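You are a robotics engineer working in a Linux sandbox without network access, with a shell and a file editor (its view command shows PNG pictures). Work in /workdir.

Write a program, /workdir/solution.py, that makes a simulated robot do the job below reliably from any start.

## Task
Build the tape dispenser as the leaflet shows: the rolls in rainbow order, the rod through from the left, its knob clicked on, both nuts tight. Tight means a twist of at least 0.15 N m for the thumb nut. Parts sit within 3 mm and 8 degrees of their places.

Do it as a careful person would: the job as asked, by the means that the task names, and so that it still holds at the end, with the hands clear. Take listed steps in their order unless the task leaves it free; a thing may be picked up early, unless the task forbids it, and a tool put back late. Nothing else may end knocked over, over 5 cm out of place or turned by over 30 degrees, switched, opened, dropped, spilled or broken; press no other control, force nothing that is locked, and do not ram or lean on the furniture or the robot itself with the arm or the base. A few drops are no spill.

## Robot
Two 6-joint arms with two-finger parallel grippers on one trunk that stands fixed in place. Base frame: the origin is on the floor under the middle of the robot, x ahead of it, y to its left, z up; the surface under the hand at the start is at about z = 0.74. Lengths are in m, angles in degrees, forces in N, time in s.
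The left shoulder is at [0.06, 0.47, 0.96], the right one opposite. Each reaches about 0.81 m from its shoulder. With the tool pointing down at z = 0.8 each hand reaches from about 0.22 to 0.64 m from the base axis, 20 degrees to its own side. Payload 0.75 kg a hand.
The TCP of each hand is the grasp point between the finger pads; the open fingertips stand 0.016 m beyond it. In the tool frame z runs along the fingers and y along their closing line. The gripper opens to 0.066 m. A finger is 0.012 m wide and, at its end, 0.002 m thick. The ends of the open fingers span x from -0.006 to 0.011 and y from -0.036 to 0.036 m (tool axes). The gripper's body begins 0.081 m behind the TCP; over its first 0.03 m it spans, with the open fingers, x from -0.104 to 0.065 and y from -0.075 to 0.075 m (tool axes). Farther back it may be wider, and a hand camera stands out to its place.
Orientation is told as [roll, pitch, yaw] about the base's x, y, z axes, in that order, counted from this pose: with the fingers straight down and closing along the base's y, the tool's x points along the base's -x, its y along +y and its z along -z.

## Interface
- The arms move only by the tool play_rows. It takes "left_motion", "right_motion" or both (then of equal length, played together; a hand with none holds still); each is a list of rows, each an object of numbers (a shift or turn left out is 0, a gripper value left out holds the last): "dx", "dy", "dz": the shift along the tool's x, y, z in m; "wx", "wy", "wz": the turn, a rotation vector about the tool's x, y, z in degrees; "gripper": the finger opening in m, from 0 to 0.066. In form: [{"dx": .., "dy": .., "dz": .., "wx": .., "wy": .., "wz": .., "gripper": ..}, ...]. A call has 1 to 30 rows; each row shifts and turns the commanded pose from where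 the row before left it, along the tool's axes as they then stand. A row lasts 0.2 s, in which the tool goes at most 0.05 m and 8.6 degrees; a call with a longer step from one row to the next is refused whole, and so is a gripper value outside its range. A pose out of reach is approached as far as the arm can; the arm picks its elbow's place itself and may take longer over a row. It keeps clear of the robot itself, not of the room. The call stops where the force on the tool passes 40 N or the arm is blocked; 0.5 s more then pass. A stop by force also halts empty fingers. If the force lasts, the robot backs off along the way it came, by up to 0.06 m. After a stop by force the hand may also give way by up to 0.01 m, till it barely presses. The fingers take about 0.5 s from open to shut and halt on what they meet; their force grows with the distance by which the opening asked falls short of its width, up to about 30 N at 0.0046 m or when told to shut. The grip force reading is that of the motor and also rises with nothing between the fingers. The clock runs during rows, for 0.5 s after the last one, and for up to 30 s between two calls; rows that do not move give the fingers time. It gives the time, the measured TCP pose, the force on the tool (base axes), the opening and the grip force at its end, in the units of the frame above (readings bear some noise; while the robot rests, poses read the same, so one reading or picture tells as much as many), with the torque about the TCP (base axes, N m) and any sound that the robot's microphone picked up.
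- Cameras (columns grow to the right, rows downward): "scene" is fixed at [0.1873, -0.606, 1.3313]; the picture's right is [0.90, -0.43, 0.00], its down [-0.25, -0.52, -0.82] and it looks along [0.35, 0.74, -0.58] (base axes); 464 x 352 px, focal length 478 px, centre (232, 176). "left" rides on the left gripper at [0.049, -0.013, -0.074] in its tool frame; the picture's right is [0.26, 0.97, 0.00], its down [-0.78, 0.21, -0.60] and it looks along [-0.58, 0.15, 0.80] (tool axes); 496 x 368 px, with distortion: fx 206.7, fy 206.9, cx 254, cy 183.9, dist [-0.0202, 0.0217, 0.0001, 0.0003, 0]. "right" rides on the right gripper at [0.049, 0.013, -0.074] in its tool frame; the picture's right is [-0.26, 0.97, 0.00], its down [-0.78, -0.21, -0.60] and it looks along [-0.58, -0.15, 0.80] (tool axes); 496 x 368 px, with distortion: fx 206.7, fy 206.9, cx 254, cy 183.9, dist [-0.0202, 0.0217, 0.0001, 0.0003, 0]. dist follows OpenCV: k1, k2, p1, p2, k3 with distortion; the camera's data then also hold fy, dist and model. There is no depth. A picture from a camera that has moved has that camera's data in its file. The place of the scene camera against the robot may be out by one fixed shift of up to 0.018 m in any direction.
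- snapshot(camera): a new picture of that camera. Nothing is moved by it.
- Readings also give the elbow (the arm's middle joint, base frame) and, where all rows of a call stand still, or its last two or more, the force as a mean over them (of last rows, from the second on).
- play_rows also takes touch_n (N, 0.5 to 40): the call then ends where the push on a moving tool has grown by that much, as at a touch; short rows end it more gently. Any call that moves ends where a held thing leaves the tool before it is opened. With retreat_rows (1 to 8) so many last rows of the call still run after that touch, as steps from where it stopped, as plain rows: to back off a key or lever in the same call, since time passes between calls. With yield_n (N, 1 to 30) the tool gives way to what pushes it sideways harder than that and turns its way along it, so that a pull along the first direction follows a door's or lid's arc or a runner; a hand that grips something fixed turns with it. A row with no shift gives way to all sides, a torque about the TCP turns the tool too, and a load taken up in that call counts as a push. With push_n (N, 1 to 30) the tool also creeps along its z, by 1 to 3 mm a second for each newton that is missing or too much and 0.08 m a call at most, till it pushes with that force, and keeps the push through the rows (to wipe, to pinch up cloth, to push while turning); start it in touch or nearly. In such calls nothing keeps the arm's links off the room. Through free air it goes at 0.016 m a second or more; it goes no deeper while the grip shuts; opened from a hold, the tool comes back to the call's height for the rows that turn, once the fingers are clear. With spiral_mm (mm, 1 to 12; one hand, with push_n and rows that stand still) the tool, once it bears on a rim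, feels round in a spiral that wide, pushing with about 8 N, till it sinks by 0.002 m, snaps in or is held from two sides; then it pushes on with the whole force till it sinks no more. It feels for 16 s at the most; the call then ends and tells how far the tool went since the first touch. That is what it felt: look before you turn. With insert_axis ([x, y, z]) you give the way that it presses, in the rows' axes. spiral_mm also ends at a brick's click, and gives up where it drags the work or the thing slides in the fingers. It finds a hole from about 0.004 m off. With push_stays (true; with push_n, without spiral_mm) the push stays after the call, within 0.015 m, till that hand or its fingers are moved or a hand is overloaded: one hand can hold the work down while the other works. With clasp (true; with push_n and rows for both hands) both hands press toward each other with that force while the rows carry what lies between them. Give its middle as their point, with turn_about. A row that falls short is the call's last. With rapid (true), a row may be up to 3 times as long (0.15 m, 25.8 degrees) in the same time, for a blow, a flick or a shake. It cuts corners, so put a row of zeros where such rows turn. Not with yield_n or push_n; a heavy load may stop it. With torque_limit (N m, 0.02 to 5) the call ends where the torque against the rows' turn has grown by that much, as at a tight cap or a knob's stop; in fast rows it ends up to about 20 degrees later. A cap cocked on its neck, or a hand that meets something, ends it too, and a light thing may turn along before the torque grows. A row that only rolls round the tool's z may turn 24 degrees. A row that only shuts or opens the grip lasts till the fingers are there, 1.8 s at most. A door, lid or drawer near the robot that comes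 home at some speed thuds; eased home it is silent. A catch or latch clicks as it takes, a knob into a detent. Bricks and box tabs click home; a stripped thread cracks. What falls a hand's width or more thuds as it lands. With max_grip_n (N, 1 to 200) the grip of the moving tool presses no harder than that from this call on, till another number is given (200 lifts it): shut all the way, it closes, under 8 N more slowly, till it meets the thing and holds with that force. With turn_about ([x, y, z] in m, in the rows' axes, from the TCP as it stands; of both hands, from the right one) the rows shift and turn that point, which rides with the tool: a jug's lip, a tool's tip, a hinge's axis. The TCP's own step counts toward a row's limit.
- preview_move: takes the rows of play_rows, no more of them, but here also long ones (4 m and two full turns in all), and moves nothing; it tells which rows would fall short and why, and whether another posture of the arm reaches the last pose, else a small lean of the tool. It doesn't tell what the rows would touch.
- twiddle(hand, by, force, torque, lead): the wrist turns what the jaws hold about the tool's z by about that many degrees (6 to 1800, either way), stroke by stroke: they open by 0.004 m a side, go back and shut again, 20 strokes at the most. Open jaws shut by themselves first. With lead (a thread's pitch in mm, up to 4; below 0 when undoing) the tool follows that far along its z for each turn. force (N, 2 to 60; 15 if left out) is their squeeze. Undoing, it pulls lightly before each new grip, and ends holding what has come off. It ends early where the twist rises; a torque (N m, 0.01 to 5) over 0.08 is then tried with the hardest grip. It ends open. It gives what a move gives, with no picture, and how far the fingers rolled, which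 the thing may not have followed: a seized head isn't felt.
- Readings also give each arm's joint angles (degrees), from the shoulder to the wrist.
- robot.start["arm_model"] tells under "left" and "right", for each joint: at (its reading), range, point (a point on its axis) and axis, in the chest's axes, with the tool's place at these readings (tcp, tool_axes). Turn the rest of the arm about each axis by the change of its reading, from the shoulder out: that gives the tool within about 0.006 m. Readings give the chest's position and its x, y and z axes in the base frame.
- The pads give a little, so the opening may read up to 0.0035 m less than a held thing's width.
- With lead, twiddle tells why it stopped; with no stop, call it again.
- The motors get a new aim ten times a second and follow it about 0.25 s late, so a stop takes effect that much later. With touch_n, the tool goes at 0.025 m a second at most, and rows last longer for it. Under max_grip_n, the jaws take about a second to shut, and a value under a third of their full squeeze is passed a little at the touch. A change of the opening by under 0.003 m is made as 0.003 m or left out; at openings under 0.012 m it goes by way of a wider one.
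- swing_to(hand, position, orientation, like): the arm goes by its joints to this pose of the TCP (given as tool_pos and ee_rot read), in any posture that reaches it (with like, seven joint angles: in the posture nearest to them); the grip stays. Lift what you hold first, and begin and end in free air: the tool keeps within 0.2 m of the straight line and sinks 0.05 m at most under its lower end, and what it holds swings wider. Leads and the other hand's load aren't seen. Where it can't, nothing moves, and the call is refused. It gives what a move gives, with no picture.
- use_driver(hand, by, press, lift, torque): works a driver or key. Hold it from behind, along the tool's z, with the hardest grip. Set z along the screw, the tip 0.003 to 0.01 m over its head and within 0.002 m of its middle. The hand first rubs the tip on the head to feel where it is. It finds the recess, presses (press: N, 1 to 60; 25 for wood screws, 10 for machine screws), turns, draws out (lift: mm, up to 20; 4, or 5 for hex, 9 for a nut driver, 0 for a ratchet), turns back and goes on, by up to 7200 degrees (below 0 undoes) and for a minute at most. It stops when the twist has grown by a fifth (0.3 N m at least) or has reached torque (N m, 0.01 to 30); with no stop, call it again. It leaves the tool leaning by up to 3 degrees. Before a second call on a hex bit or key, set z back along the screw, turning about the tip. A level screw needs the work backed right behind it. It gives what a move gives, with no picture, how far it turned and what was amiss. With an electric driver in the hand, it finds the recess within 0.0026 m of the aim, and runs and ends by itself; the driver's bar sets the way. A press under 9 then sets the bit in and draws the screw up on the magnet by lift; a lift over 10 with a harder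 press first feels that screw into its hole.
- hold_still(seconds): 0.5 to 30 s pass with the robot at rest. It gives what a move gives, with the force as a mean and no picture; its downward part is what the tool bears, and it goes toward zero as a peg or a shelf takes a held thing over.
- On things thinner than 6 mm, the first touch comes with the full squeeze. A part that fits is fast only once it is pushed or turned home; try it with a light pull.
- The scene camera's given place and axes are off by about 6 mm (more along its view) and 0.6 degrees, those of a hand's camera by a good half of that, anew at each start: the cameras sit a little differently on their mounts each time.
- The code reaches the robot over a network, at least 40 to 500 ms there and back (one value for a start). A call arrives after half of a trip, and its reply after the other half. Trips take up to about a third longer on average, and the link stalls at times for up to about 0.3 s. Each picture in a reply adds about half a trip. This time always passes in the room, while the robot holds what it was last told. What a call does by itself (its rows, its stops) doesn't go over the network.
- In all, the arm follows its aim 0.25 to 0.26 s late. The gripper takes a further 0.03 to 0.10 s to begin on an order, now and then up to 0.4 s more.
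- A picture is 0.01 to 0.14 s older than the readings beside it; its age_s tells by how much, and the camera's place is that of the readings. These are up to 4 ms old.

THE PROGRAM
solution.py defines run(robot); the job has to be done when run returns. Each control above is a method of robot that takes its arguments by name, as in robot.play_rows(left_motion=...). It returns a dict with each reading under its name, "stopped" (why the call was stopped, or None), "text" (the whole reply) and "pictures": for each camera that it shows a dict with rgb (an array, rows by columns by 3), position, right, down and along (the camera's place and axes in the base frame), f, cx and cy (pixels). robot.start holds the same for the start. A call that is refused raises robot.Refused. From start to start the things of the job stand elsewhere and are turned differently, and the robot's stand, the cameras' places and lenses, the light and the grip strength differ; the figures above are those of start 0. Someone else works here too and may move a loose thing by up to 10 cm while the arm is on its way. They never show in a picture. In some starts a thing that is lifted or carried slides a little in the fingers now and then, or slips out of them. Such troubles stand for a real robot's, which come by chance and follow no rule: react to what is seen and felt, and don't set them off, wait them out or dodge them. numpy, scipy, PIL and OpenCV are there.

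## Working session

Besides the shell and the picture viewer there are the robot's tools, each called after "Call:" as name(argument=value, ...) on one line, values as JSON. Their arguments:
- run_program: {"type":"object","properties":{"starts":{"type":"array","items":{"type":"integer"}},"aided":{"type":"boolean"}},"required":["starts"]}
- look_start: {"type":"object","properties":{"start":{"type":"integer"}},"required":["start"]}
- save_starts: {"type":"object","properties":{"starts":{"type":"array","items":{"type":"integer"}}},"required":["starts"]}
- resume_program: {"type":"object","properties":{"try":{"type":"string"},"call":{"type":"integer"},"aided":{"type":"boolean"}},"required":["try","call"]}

Start 0 reads:
time_s: 0.0
left_tool_pos: [0.3167, 0.1589, 1.0825]
left_ee_rot: [0.5, 0.4, -0.1]
left_force: [-1.5, 0.7, -1.3]
left_wrist_torque: [-0.03, -0.05, 0.02]
left_width: 0.066
left_grip_force: 0.0
left_joint angles: [50.5, 9.4, 0.0, 73.7, 0.0, 97.5, 50.4]
left_elbow: [0.1288, 0.3871, 1.246]
right_tool_pos: [0.2686, -0.1097, 1.0737]
right_ee_rot: [-0.6, 0.3, 0.1]
right_force: [0.5, 0.8, 0.6]
right_wrist_torque: [-0.02, 0.05, 0.0]
right_width: 0.066
right_grip_force: 0.2
right_joint angles: [59.9, 12.0, 0.0, 71.8, 0.0, 96.9, 59.8]
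right_elbow: [0.1201, -0.3659, 1.2409]
chest position: [-0.0001, 0.0001, 0.9602]
chest axes: [[1.0, 0.0, 0.0], [0.0, 1.0, 0.0], [0.0, 0.0, 1.0]]
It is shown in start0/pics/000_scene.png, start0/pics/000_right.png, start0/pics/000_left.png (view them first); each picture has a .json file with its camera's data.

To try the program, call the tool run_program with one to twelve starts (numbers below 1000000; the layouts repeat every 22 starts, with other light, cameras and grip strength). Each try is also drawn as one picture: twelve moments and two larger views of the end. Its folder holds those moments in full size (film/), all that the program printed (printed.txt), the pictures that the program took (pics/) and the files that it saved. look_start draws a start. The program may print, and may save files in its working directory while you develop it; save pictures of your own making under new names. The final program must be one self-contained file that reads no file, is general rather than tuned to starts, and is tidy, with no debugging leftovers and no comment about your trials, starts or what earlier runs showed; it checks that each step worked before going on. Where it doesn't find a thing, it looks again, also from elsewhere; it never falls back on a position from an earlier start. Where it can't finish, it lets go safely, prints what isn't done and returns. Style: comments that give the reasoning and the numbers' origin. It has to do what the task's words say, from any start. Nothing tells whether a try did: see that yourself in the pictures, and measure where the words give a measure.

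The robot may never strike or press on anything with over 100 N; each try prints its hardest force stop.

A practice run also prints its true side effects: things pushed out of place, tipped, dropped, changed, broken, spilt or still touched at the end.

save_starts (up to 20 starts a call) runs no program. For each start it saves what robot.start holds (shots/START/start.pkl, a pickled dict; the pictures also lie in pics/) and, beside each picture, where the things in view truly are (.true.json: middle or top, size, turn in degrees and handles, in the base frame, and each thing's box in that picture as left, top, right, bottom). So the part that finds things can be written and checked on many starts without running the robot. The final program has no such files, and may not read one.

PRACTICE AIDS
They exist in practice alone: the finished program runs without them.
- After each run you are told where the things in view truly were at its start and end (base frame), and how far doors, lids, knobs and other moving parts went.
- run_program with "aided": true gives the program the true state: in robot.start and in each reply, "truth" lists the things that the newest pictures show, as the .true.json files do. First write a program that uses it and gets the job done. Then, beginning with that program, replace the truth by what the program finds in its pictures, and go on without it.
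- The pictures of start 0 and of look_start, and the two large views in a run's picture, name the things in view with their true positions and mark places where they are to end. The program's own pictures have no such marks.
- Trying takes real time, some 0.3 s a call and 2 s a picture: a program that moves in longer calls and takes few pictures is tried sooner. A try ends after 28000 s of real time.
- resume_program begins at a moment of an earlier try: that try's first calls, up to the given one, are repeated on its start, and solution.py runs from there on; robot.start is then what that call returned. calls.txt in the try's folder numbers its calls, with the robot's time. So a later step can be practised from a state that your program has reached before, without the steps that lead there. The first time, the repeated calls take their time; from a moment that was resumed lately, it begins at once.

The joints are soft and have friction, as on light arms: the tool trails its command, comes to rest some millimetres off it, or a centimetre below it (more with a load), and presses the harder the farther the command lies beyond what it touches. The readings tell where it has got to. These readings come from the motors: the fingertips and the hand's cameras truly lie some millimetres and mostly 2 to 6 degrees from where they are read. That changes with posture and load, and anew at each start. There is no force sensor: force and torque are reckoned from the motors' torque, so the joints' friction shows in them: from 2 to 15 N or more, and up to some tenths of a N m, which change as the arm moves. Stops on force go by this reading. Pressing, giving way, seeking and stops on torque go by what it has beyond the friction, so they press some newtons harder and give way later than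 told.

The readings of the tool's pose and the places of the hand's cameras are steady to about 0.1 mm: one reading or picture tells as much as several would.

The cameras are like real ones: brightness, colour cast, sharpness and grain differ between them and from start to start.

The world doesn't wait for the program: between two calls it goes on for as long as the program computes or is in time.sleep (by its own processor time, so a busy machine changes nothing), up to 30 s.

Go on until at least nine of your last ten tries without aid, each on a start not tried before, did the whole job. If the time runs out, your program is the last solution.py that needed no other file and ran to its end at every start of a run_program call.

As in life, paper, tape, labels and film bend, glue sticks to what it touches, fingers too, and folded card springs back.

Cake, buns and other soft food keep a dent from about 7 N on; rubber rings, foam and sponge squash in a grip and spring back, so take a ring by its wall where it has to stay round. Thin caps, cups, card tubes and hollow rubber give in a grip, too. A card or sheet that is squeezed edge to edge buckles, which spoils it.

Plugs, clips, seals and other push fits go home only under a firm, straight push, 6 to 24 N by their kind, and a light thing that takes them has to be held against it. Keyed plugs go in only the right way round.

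```bash
cd /workdir && ls -laR . | head -50 && cat start0/pics/*.json; nproc; free -g; python3 -c "import cv2, scipy, numpy, sys; print(cv2.__version__, scipy.__version__, numpy.__version__, sys.version)"
```

```text
.:
total 16
drwxr-xr-x  4 agent agent 4096 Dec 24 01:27 .
drwxr-xr-x 22 root  root  4096 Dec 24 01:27 ..
drwxr-xr-x  2 agent agent 4096 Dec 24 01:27 pics
drwxr-xr-x  3 agent agent 4096 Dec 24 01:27 start0

./pics:
total 8
drwxr-xr-x 2 agent agent 4096 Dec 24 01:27 .
drwxr-xr-x 4 agent agent 4096 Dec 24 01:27 ..

./start0:
total 12
drwxr-xr-x 3 agent agent 4096 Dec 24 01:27 .
drwxr-xr-x 4 agent agent 4096 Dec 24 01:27 ..
drwxr-xr-x 2 agent agent 4096 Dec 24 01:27 pics

./start0/pics:
total 908
drwxr-xr-x 2 agent agent   4096 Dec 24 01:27 .
drwxr-xr-x 3 agent agent   4096 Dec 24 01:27 ..
-rw-r--r-- 1 agent agent    274 Jan  1  1970 000_left.json
-rw-r--r-- 1 agent agent 309903 Jan  1  1970 000_left.png
-rw-r--r-- 1 agent agent    278 Jan  1  1970 000_right.json
-rw-r--r-- 1 agent agent 286883 Jan  1  1970 000_right.png
-rw-r--r-- 1 agent agent    198 Jan  1  1970 000_scene.json
-rw-r--r-- 1 agent agent 306262 Jan  1  1970 000_scene.png
{"position": [0.2683, 0.1446, 1.1576], "right": [-0.2539, 0.9672, 0.0098], "down": [0.7806, 0.199, 0.5925], "along": [0.5712, 0.1581, -0.8055], "f": 206.7, "cx": 254.0, "cy": 183.9, "fy": 206.9, "dist": [-0.0202, 0.0217, 0.0001, 0.0003, 0], "model": "radial", "age_s": 0.08}{"position": [0.2208, -0.096, 1.1483], "right": [0.2557, 0.9667, -0.0129], "down": [0.7799, -0.1984, 0.5936], "along": [0.5712, -0.1618, -0.8047], "f": 206.7, "cx": 254.0, "cy": 183.9, "fy": 206.9, "dist": [-0.0202, 0.0217, 0.0001, 0.0003, 0], "model": "radial", "age_s": 0.088}{"position": [0.1873, -0.606, 1.3313], "right": [0.9023, -0.4311, 0.0], "down": [-0.2484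, -0.5199, -0.8173], "along": [0.3523, 0.7375, -0.5762], "f": 478.2, "cx": 232.0, "cy": 176.0, "age_s": 0.071}2
               total        used        free      shared  buff/cache   available
Mem:               3           0           3           0           0           3
Swap:              0           0           0
4.12.0 1.16.1 2.3.5 3.13.15 (main, Aug  5 2026, 12:25:43) [GCC 15.3.0]
```

View /workdir/start0/pics/000_scene.png

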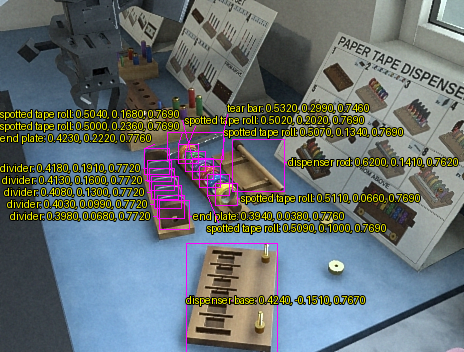

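View /workdir/start0/pics/000_right.png

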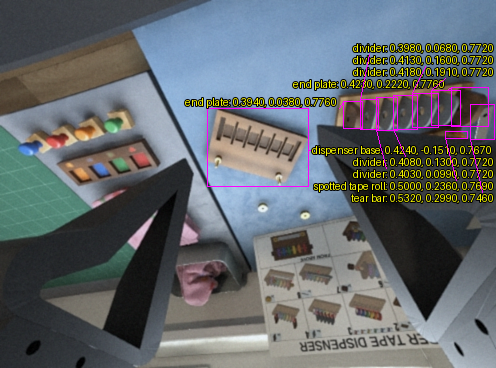

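View /workdir/start0/pics/000_left.png

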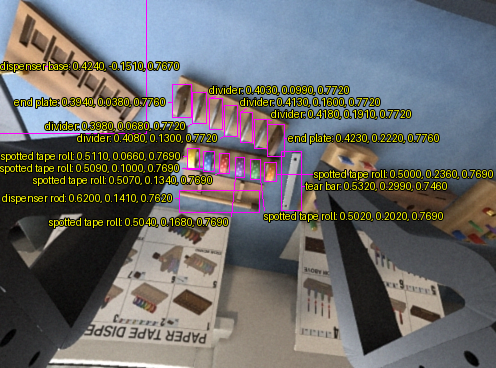

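Call:
save_starts(starts=[0,1,2,3,4,5,6,7,8,9,10,11])

```text
shots/0: start.pkl, pics/000_scene.true.json, pics/000_right.true.json, pics/000_left.true.json
shots/1: start.pkl, pics/000_scene.true.json, pics/000_right.true.json, pics/000_left.true.json
shots/2: start.pkl, pics/000_scene.true.json, pics/000_right.true.json, pics/000_left.true.json
shots/3: start.pkl, pics/000_scene.true.json, pics/000_right.true.json, pics/000_left.true.json
shots/4: start.pkl, pics/000_scene.true.json, pics/000_right.true.json, pics/000_left.true.json
shots/5: start.pkl, pics/000_scene.true.json, pics/000_right.true.json, pics/000_left.true.json
shots/6: start.pkl, pics/000_scene.true.json, pics/000_right.true.json, pics/000_left.true.json
shots/7: start.pkl, pics/000_scene.true.json, pics/000_right.true.json, pics/000_left.true.json
shots/8: start.pkl, pics/000_scene.true.json, pics/000_right.true.json, pics/000_left.true.json
shots/9: start.pkl, pics/000_scene.true.json, pics/000_right.true.json, pics/000_left.true.json
shots/10: start.pkl, pics/000_scene.true.json, pics/000_right.true.json, pics/000_left.true.json
shots/11: start.pkl, pics/000_scene.true.json, pics/000_right.true.json, pics/000_left.true.json
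```

Call:
save_starts(starts=[12,13,14,15,16,17,18,19,20,21])

```text
shots/12: start.pkl, pics/000_scene.true.json, pics/000_right.true.json, pics/000_left.true.json
shots/13: start.pkl, pics/000_scene.true.json, pics/000_right.true.json, pics/000_left.true.json
shots/14: start.pkl, pics/000_scene.true.json, pics/000_right.true.json, pics/000_left.true.json
shots/15: start.pkl, pics/000_scene.true.json, pics/000_right.true.json, pics/000_left.true.json
shots/16: start.pkl, pics/000_scene.true.json, pics/000_right.true.json, pics/000_left.true.json
shots/17: start.pkl, pics/000_scene.true.json, pics/000_right.true.json, pics/000_left.true.json
shots/18: start.pkl, pics/000_scene.true.json, pics/000_right.true.json, pics/000_left.true.json
shots/19: start.pkl, pics/000_scene.true.json, pics/000_right.true.json, pics/000_left.true.json
shots/20: start.pkl, pics/000_scene.true.json, pics/000_right.true.json, pics/000_left.true.json
shots/21: start.pkl, pics/000_scene.true.json, pics/000_right.true.json, pics/000_left.true.json
```

```bash
cd /workdir && ls -R shots/0; for c in scene right left; do cat shots/0/pics/000_$c.true.json; echo; echo; done; python3 -c "
import pickle
d=pickle.load(open('shots/0/start.pkl','rb'))
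for k,v in d.items():
    if k=='pictures':
        for c,p in v.items(): print(c,{a:(b if a!='rgb' else b.shape) for a,b in p.items()})
    else: print(k,':',v)
"
```

```text
shots/0:
pics
start.pkl

shots/0/pics:
000_left.json
000_left.png
000_left.true.json
000_right.json
000_right.png
000_right.true.json
000_scene.json
000_scene.png
000_scene.true.json
{"time_s": 0.0, "things": [{"name": "dispenser base", "centre": [0.424, -0.151, 0.767], "size": [0.19, 0.12, 0.054], "yaw": 57.0, "tilt": 0, "foot_top_z": [0.74, 0.794], "box": [186, 243, 277, 352]}, {"name": "end plate", "centre": [0.423, 0.222, 0.776], "size": [0.009, 0.05, 0.062], "yaw": -99.0, "tilt": 0, "foot_top_z": [0.745, 0.807], "box": [144, 148, 169, 174]}, {"name": "end plate", "centre": [0.394, 0.038, 0.776], "size": [0.009, 0.05, 0.062], "yaw": -99.0, "tilt": 0, "foot_top_z": [0.745, 0.807], "box": [159, 200, 189, 229]}, {"name": "divider", "centre": [0.418, 0.191, 0.772], "size": [0.004, 0.05, 0.054], "yaw": -99.0, "tilt": 0, "foot_top_z": [0.745, 0.799], "box": [147, 160, 171, 181]}, {"name": "divider", "centre": [0.413, 0.16, 0.772], "size": [0.004, 0.05, 0.054], "yaw": -99.0, "tilt": 0, "foot_top_z": [0.745, 0.799], "box": [149, 168, 174, 190]}, {"name": "divider", "centre": [0.408, 0.13, 0.772], "size": [0.004, 0.05, 0.054], "yaw": -99.0, "tilt": 0, "foot_top_z": [0.745, 0.799], "box": [151, 176, 178, 199]}, {"name": "divider", "centre": [0.403, 0.099, 0.772], "size": [0.004, 0.05, 0.054], "yaw": -99.0, "tilt": 0, "foot_top_z": [0.745, 0.799], "box": [154, 185, 181, 208]}, {"name": "divider", "centre": [0.398, 0.068, 0.772], "size": [0.004, 0.05, 0.054], "yaw": -99.0, "tilt": 0, "foot_top_z": [0.745, 0.799], "box": [157, 195, 184, 218]}, {"name": "spotted tape roll", "centre": [0.507, 0.134, 0.769],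 "size": [0.015, 0.042, 0.042], "yaw": -86.0, "tilt": 0, "foot_top_z": [0.748, 0.79], "box": [199, 166, 220, 187]}, {"name": "spotted tape roll", "centre": [0.5, 0.236, 0.769], "size": [0.015, 0.042, 0.042], "yaw": -86.0, "tilt": 0, "foot_top_z": [0.748, 0.79], "box": [178, 144, 198, 163]}, {"name": "spotted tape roll", "centre": [0.511, 0.066, 0.769], "size": [0.015, 0.042, 0.042], "yaw": -86.0, "tilt": 0, "foot_top_z": [0.748, 0.79], "box": [215, 183, 237, 205]}, {"name": "spotted tape roll", "centre": [0.502, 0.202, 0.769], "size": [0.015, 0.042, 0.042], "yaw": -86.0, "tilt": 0, "foot_top_z": [0.748, 0.79], "box": [185, 151, 205, 171]}, {"name": "spotted tape roll", "centre": [0.509, 0.1, 0.769], "size": [0.015, 0.042, 0.042], "yaw": -86.0, "tilt": 0, "foot_top_z": [0.748, 0.79], "box": [207, 174, 229, 195]}, {"name": "spotted tape roll", "centre": [0.504, 0.168, 0.769], "size": [0.015, 0.042, 0.042], "yaw": -86.0, "tilt": 0, "foot_top_z": [0.748, 0.79], "box": [192, 158, 213, 179]}, {"name": "dispenser rod", "centre": [0.62, 0.141, 0.762], "size": [0.022, 0.022, 0.202], "yaw": -179.0, "tilt": 90, "foot_top_z": [0.75, 0.774], "box": [232, 139, 284, 191]}, {"name": "tear bar", "centre": [0.532, 0.299, 0.746], "size": [0.17, 0.018, 0.012], "yaw": -169.0, "tilt": 0, "foot_top_z": [0.74, 0.752], "box": [167, 132, 223, 159]}]}

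{"time_s": 0.0, "things": [{"name": "dispenser base", "centre": [0.424, -0.151, 0.767], "size": [0.19, 0.12, 0.054], "yaw": 57.0, "tilt": 0, "foot_top_z": [0.74, 0.794], "box": [207, 108, 308, 186]}, {"name": "end plate", "centre": [0.423, 0.222, 0.776], "size": [0.009, 0.05, 0.062], "yaw": -99.0, "tilt": 0, "foot_top_z": [0.745, 0.807], "box": [451, 87, 488, 126]}, {"name": "end plate", "centre": [0.394, 0.038, 0.776], "size": [0.009, 0.05, 0.062], "yaw": -99.0, "tilt": 0, "foot_top_z": [0.745, 0.807], "box": [343, 101, 362, 128]}, {"name": "divider", "centre": [0.418, 0.191, 0.772], "size": [0.004, 0.05, 0.054], "yaw": -99.0, "tilt": 0, "foot_top_z": [0.745, 0.799], "box": [431, 90, 460, 125]}, {"name": "divider", "centre": [0.413, 0.16, 0.772], "size": [0.004, 0.05, 0.054], "yaw": -99.0, "tilt": 0, "foot_top_z": [0.745, 0.799], "box": [412, 93, 438, 127]}, {"name": "divider", "centre": [0.408, 0.13, 0.772], "size": [0.004, 0.05, 0.054], "yaw": -99.0, "tilt": 0, "foot_top_z": [0.745, 0.799], "box": [393, 95, 417, 129]}, {"name": "divider", "centre": [0.403, 0.099, 0.772], "size": [0.004, 0.05, 0.054], "yaw": -99.0, "tilt": 0, "foot_top_z": [0.745, 0.799], "box": [376, 97, 397, 130]}, {"name": "divider", "centre": [0.398, 0.068, 0.772], "size": [0.004, 0.05, 0.054], "yaw": -99.0, "tilt": 0, "foot_top_z": [0.745, 0.799], "box": [360, 99, 378, 129]}, {"name": "spotted tape roll", "centre": [0.507, 0.134, 0.769], "size": [0.015, 0.042, 0.042], "yaw": -86.0, "tilt": 0, "foot_top_z": [0.748, 0.79]}, {"name": "spotted tape roll", "centre": [0.5, 0.236, 0.769], "size": [0.015, 0.042, 0.042], "yaw": -86.0, "tilt": 0, "foot_top_z": [0.748, 0.79], "box": [445, 131, 467, 138]}, {"name": "spotted tape roll", "centre": [0.511, 0.066, 0.769], "size": [0.015, 0.042, 0.042], "yaw": -86.0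, "tilt": 0, "foot_top_z": [0.748, 0.79]}, {"name": "spotted tape roll", "centre": [0.502, 0.202, 0.769], "size": [0.015, 0.042, 0.042], "yaw": -86.0, "tilt": 0, "foot_top_z": [0.748, 0.79]}, {"name": "spotted tape roll", "centre": [0.509, 0.1, 0.769], "size": [0.015, 0.042, 0.042], "yaw": -86.0, "tilt": 0, "foot_top_z": [0.748, 0.79]}, {"name": "spotted tape roll", "centre": [0.504, 0.168, 0.769], "size": [0.015, 0.042, 0.042], "yaw": -86.0, "tilt": 0, "foot_top_z": [0.748, 0.79]}, {"name": "dispenser rod", "centre": [0.62, 0.141, 0.762], "size": [0.022, 0.022, 0.202], "yaw": -179.0, "tilt": 90, "foot_top_z": [0.75, 0.774]}, {"name": "tear bar", "centre": [0.532, 0.299, 0.746], "size": [0.17, 0.018, 0.012], "yaw": -169.0, "tilt": 0, "foot_top_z": [0.74, 0.752], "box": [470, 104, 494, 139]}]}

{"time_s": 0.0, "things": [{"name": "dispenser base", "centre": [0.424, -0.151, 0.767], "size": [0.19, 0.12, 0.054], "yaw": 57.0, "tilt": 0, "foot_top_z": [0.74, 0.794], "box": [-9, -3, 146, 133]}, {"name": "end plate", "centre": [0.423, 0.222, 0.776], "size": [0.009, 0.05, 0.062], "yaw": -99.0, "tilt": 0, "foot_top_z": [0.745, 0.807], "box": [267, 124, 284, 156]}, {"name": "end plate", "centre": [0.394, 0.038, 0.776], "size": [0.009, 0.05, 0.062], "yaw": -99.0, "tilt": 0, "foot_top_z": [0.745, 0.807], "box": [172, 84, 191, 117]}, {"name": "divider", "centre": [0.418, 0.191, 0.772], "size": [0.004, 0.05, 0.054], "yaw": -99.0, "tilt": 0, "foot_top_z": [0.745, 0.799], "box": [254, 119, 267, 148]}, {"name": "divider", "centre": [0.413, 0.16, 0.772], "size": [0.004, 0.05, 0.054], "yaw": -99.0, "tilt": 0, "foot_top_z": [0.745, 0.799], "box": [240, 112, 252, 142]}, {"name": "divider", "centre": [0.408, 0.13, 0.772], "size": [0.004, 0.05, 0.054], "yaw": -99.0, "tilt": 0, "foot_top_z": [0.745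, 0.799], "box": [224, 105, 237, 136]}, {"name": "divider", "centre": [0.403, 0.099, 0.772], "size": [0.004, 0.05, 0.054], "yaw": -99.0, "tilt": 0, "foot_top_z": [0.745, 0.799], "box": [209, 98, 222, 129]}, {"name": "divider", "centre": [0.398, 0.068, 0.772], "size": [0.004, 0.05, 0.054], "yaw": -99.0, "tilt": 0, "foot_top_z": [0.745, 0.799], "box": [192, 92, 206, 123]}, {"name": "spotted tape roll", "centre": [0.507, 0.134, 0.769], "size": [0.015, 0.042, 0.042], "yaw": -86.0, "tilt": 0, "foot_top_z": [0.748, 0.79], "box": [219, 153, 229, 173]}, {"name": "spotted tape roll", "centre": [0.5, 0.236, 0.769], "size": [0.015, 0.042, 0.042], "yaw": -86.0, "tilt": 0, "foot_top_z": [0.748, 0.79], "box": [264, 162, 276, 181]}, {"name": "spotted tape roll", "centre": [0.511, 0.066, 0.769], "size": [0.015, 0.042, 0.042], "yaw": -86.0, "tilt": 0, "foot_top_z": [0.748, 0.79], "box": [187, 148, 199, 169]}, {"name": "spotted tape roll", "centre": [0.502, 0.202, 0.769], "size": [0.015, 0.042, 0.042], "yaw": -86.0, "tilt": 0, "foot_top_z": [0.748, 0.79], "box": [250, 159, 260, 179]}, {"name": "spotted tape roll", "centre": [0.509, 0.1, 0.769], "size": [0.015, 0.042, 0.042], "yaw": -86.0, "tilt": 0, "foot_top_z": [0.748, 0.79], "box": [203, 151, 214, 171]}, {"name": "spotted tape roll", "centre": [0.504, 0.168, 0.769], "size": [0.015, 0.042, 0.042], "yaw": -86.0, "tilt": 0, "foot_top_z": [0.748, 0.79], "box": [235, 157, 244, 177]}, {"name": "dispenser rod", "centre": [0.62, 0.141, 0.762], "size": [0.022, 0.022, 0.202], "yaw": -179.0, "tilt": 90, "foot_top_z": [0.75, 0.774], "box": [179, 190, 259, 212]}, {"name": "tear bar", "centre": [0.532, 0.299, 0.746], "size": [0.17, 0.018, 0.012], "yaw": -169.0, "tilt": 0, "foot_top_z": [0.74, 0.752], "box": [281, 151, 301, 210]}]}

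stopped : None
text : time_s: 0.0
left_tool_pos: [0.3167, 0.1589, 1.0825]
left_ee_rot: [0.5, 0.4, -0.1]
left_force: [-1.5, 0.7, -1.3]
left_wrist_torque: [-0.03, -0.05, 0.02]
left_width: 0.066
left_grip_force: 0.0
left_joint angles: [50.5, 9.4, 0.0, 73.7, 0.0, 97.5, 50.4]
left_elbow: [0.1288, 0.3871, 1.246]
right_tool_pos: [0.2686, -0.1097, 1.0737]
right_ee_rot: [-0.6, 0.3, 0.1]
right_force: [0.5, 0.8, 0.6]
right_wrist_torque: [-0.02, 0.05, 0.0]
right_width: 0.066
right_grip_force: 0.2
right_joint angles: [59.9, 12.0, 0.0, 71.8, 0.0, 96.9, 59.8]
right_elbow: [0.1201, -0.3659, 1.2409]
chest position: [-0.0001, 0.0001, 0.9602]
chest axes: [[1.0, 0.0, 0.0], [0.0, 1.0, 0.0], [0.0, 0.0, 1.0]]
time_s : 0.0
left_tool_pos : [0.3167, 0.1589, 1.0825]
left_ee_rot : [0.5, 0.4, -0.1]
left_force : [-1.5, 0.7, -1.3]
left_wrist_torque : [-0.03, -0.05, 0.02]
left_width : 0.066
left_grip_force : 0.0
left_joint angles : [50.5, 9.4, 0.0, 73.7, 0.0, 97.5, 50.4]
left_elbow : [0.1288, 0.3871, 1.246]
right_tool_pos : [0.2686, -0.1097, 1.0737]
right_ee_rot : [-0.6, 0.3, 0.1]
right_force : [0.5, 0.8, 0.6]
right_wrist_torque : [-0.02, 0.05, 0.0]
right_width : 0.066
right_grip_force : 0.2
right_joint angles : [59.9, 12.0, 0.0, 71.8, 0.0, 96.9, 59.8]
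right_elbow : [0.1201, -0.3659, 1.2409]
chest position : [-0.0001, 0.0001, 0.9602]
chest axes : [[1.0, 0.0, 0.0], [0.0, 1.0, 0.0], [0.0, 0.0, 1.0]]
scene {'position': array([ 0.1873, -0.606 ,  1.3313]), 'right': array([ 0.9023, -0.4311,  0.    ]), 'down': array([-0.2484, -0.5199, -0.8173]), 'along': array([ 0.3523,  0.7375, -0.5762]), 'f': 478.2, 'cx': 232.0, 'cy': 176.0, 'age_s': 0.071, 'rgb': (352, 464, 3)}
right {'position': array([ 0.2208, -0.096 ,  1.1483]), 'right': array([ 0.2557,  0.9667, -0.0129]), 'down': array([ 0.7799, -0.1984,  0.5936]), 'along': array([ 0.5712, -0.1618, -0.8047]), 'f': 206.7, 'cx': 254.0, 'cy': 183.9, 'fy': 206.9, 'dist': array([-0.0202,  0.0217,  0.0001,  0.0003,  0.    ]), 'model': 'radial', 'age_s': 0.088, 'rgb': (368, 496, 3)}
left {'position': array([0.2683, 0.1446, 1.1576]), 'right': array([-0.2539,  0.9672,  0.0098]), 'down': array([0.7806, 0.199 , 0.5925]), 'along': array([ 0.5712,  0.1581, -0.8055]), 'f': 206.7, 'cx': 254.0, 'cy': 183.9, 'fy': 206.9, 'dist': array([-0.0202,  0.0217,  0.0001,  0.0003,  0.    ]), 'model': 'radial', 'age_s': 0.08, 'rgb': (368, 496, 3)}
arm_model : {'left': {'at': [50.48, 9.41, 0.0, 73.69, 0.0, 97.55, 50.37], 'range': [[-175.0, 175.0], [-104.0, 70.0], [0.0, 0.0], [2.0, 178.0], [-175.0, 175.0], [-105.0, 126.0], [-175.0, 175.0]], 'point': [[0.06, 0.47, -0.048], [0.06, 0.47, 0.0], [0.06, 0.47, 0.0], [0.1286, 0.3868, 0.2862], [0.255, 0.2337, 0.3103], [0.3181, 0.1571, 0.3223], [0.3174, 0.158, 0.2175]], 'axis': [[0.0, 0.0, -1.0], [0.7714, 0.6364, 0.0], [0.0, 0.0, 0.0], [0.7714, 0.6364, 0.0], [-0.6318, 0.7658, -0.1201], [0.7714, 0.6364, 0.0001], [0.0072, -0.0088, 0.9999]], 'slides': [False, False, False, False, False, False, False], 'tcp': [0.3168, 0.1589, 0.1225], 'tool_axes': [[-1.0, 0.001, 0.0064], [0.0011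, 1.0, 0.0088], [-0.0064, 0.0088, -0.9999]]}, 'right': {'at': [59.93, 11.98, 0.0, 71.82, 0.02, 96.93, 59.83], 'range': [[-175.0, 175.0], [-104.0, 70.0], [0.0, 0.0], [2.0, 178.0], [-175.0, 175.0], [-105.0, 126.0], [-175.0, 175.0]], 'point': [[0.06, -0.47, -0.0481], [0.06, -0.47, 0.0], [0.06, -0.47, 0.0], [0.1204, -0.3657, 0.2811], [0.22, -0.1936, 0.3027], [0.2698, -0.1076, 0.3135], [0.2691, -0.1087, 0.2088]], 'axis': [[0.0, 0.0, 1.0], [-0.8655, 0.501, 0.0], [0.0, 0.0, 0.0], [-0.8655, 0.501, 0.0], [0.4981, 0.8604, 0.108], [-0.8655, 0.501, 0.0003], [-0.0066, -0.0108, -0.9999]], 'slides': [False, False, False, False, False, False, False], 'tcp': [0.2686, -0.1097, 0.1138], 'tool_axes': [[-1.0, -0.0011, 0.0058], [-0.0011, 0.9999, -0.0108], [-0.0058, -0.0108, -0.9999]]}}
```

```bash
cd /workdir && mkdir -p tmp && cat > zoom.py <<'E'
import sys,cv2
# zoom.py in out x0 y0 x1 y1 scale [rot180]
a=sys.argv
im=cv2.imread(a[1]); x0,y0,x1,y1=map(int,a[3:7]); s=float(a[7])
c=im[y0:y1,x0:x1]
c=cv2.resize(c,None,fx=s,fy=s,interpolation=cv2.INTER_CUBIC)
if len(a)>8: c=c[::-1,::-1]
cv2.imwrite(a[2],c)
E
python3 zoom.py shots/0/pics/000_scene.png tmp/a.png 0 0 464 352 3; python3 zoom.py shots/0/pics/000_scene.png tmp/b.png 270 20 464 280 5
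python3 -c "
import cv2,numpy as np
for k in range(2):
    ims=[cv2.imread(f'shots/{i}/pics/000_scene.png') for i in range(k*12,min(22,k*12+12))]
    while len(ims)<12: ims.append(ims[0]*0)
    cv2.imwrite(f'tmp/m{k}.png',np.vstack([np.hstack(ims[i*4:i*4+4]) for i in range(3)]))
"
```

```text
(no output)
```

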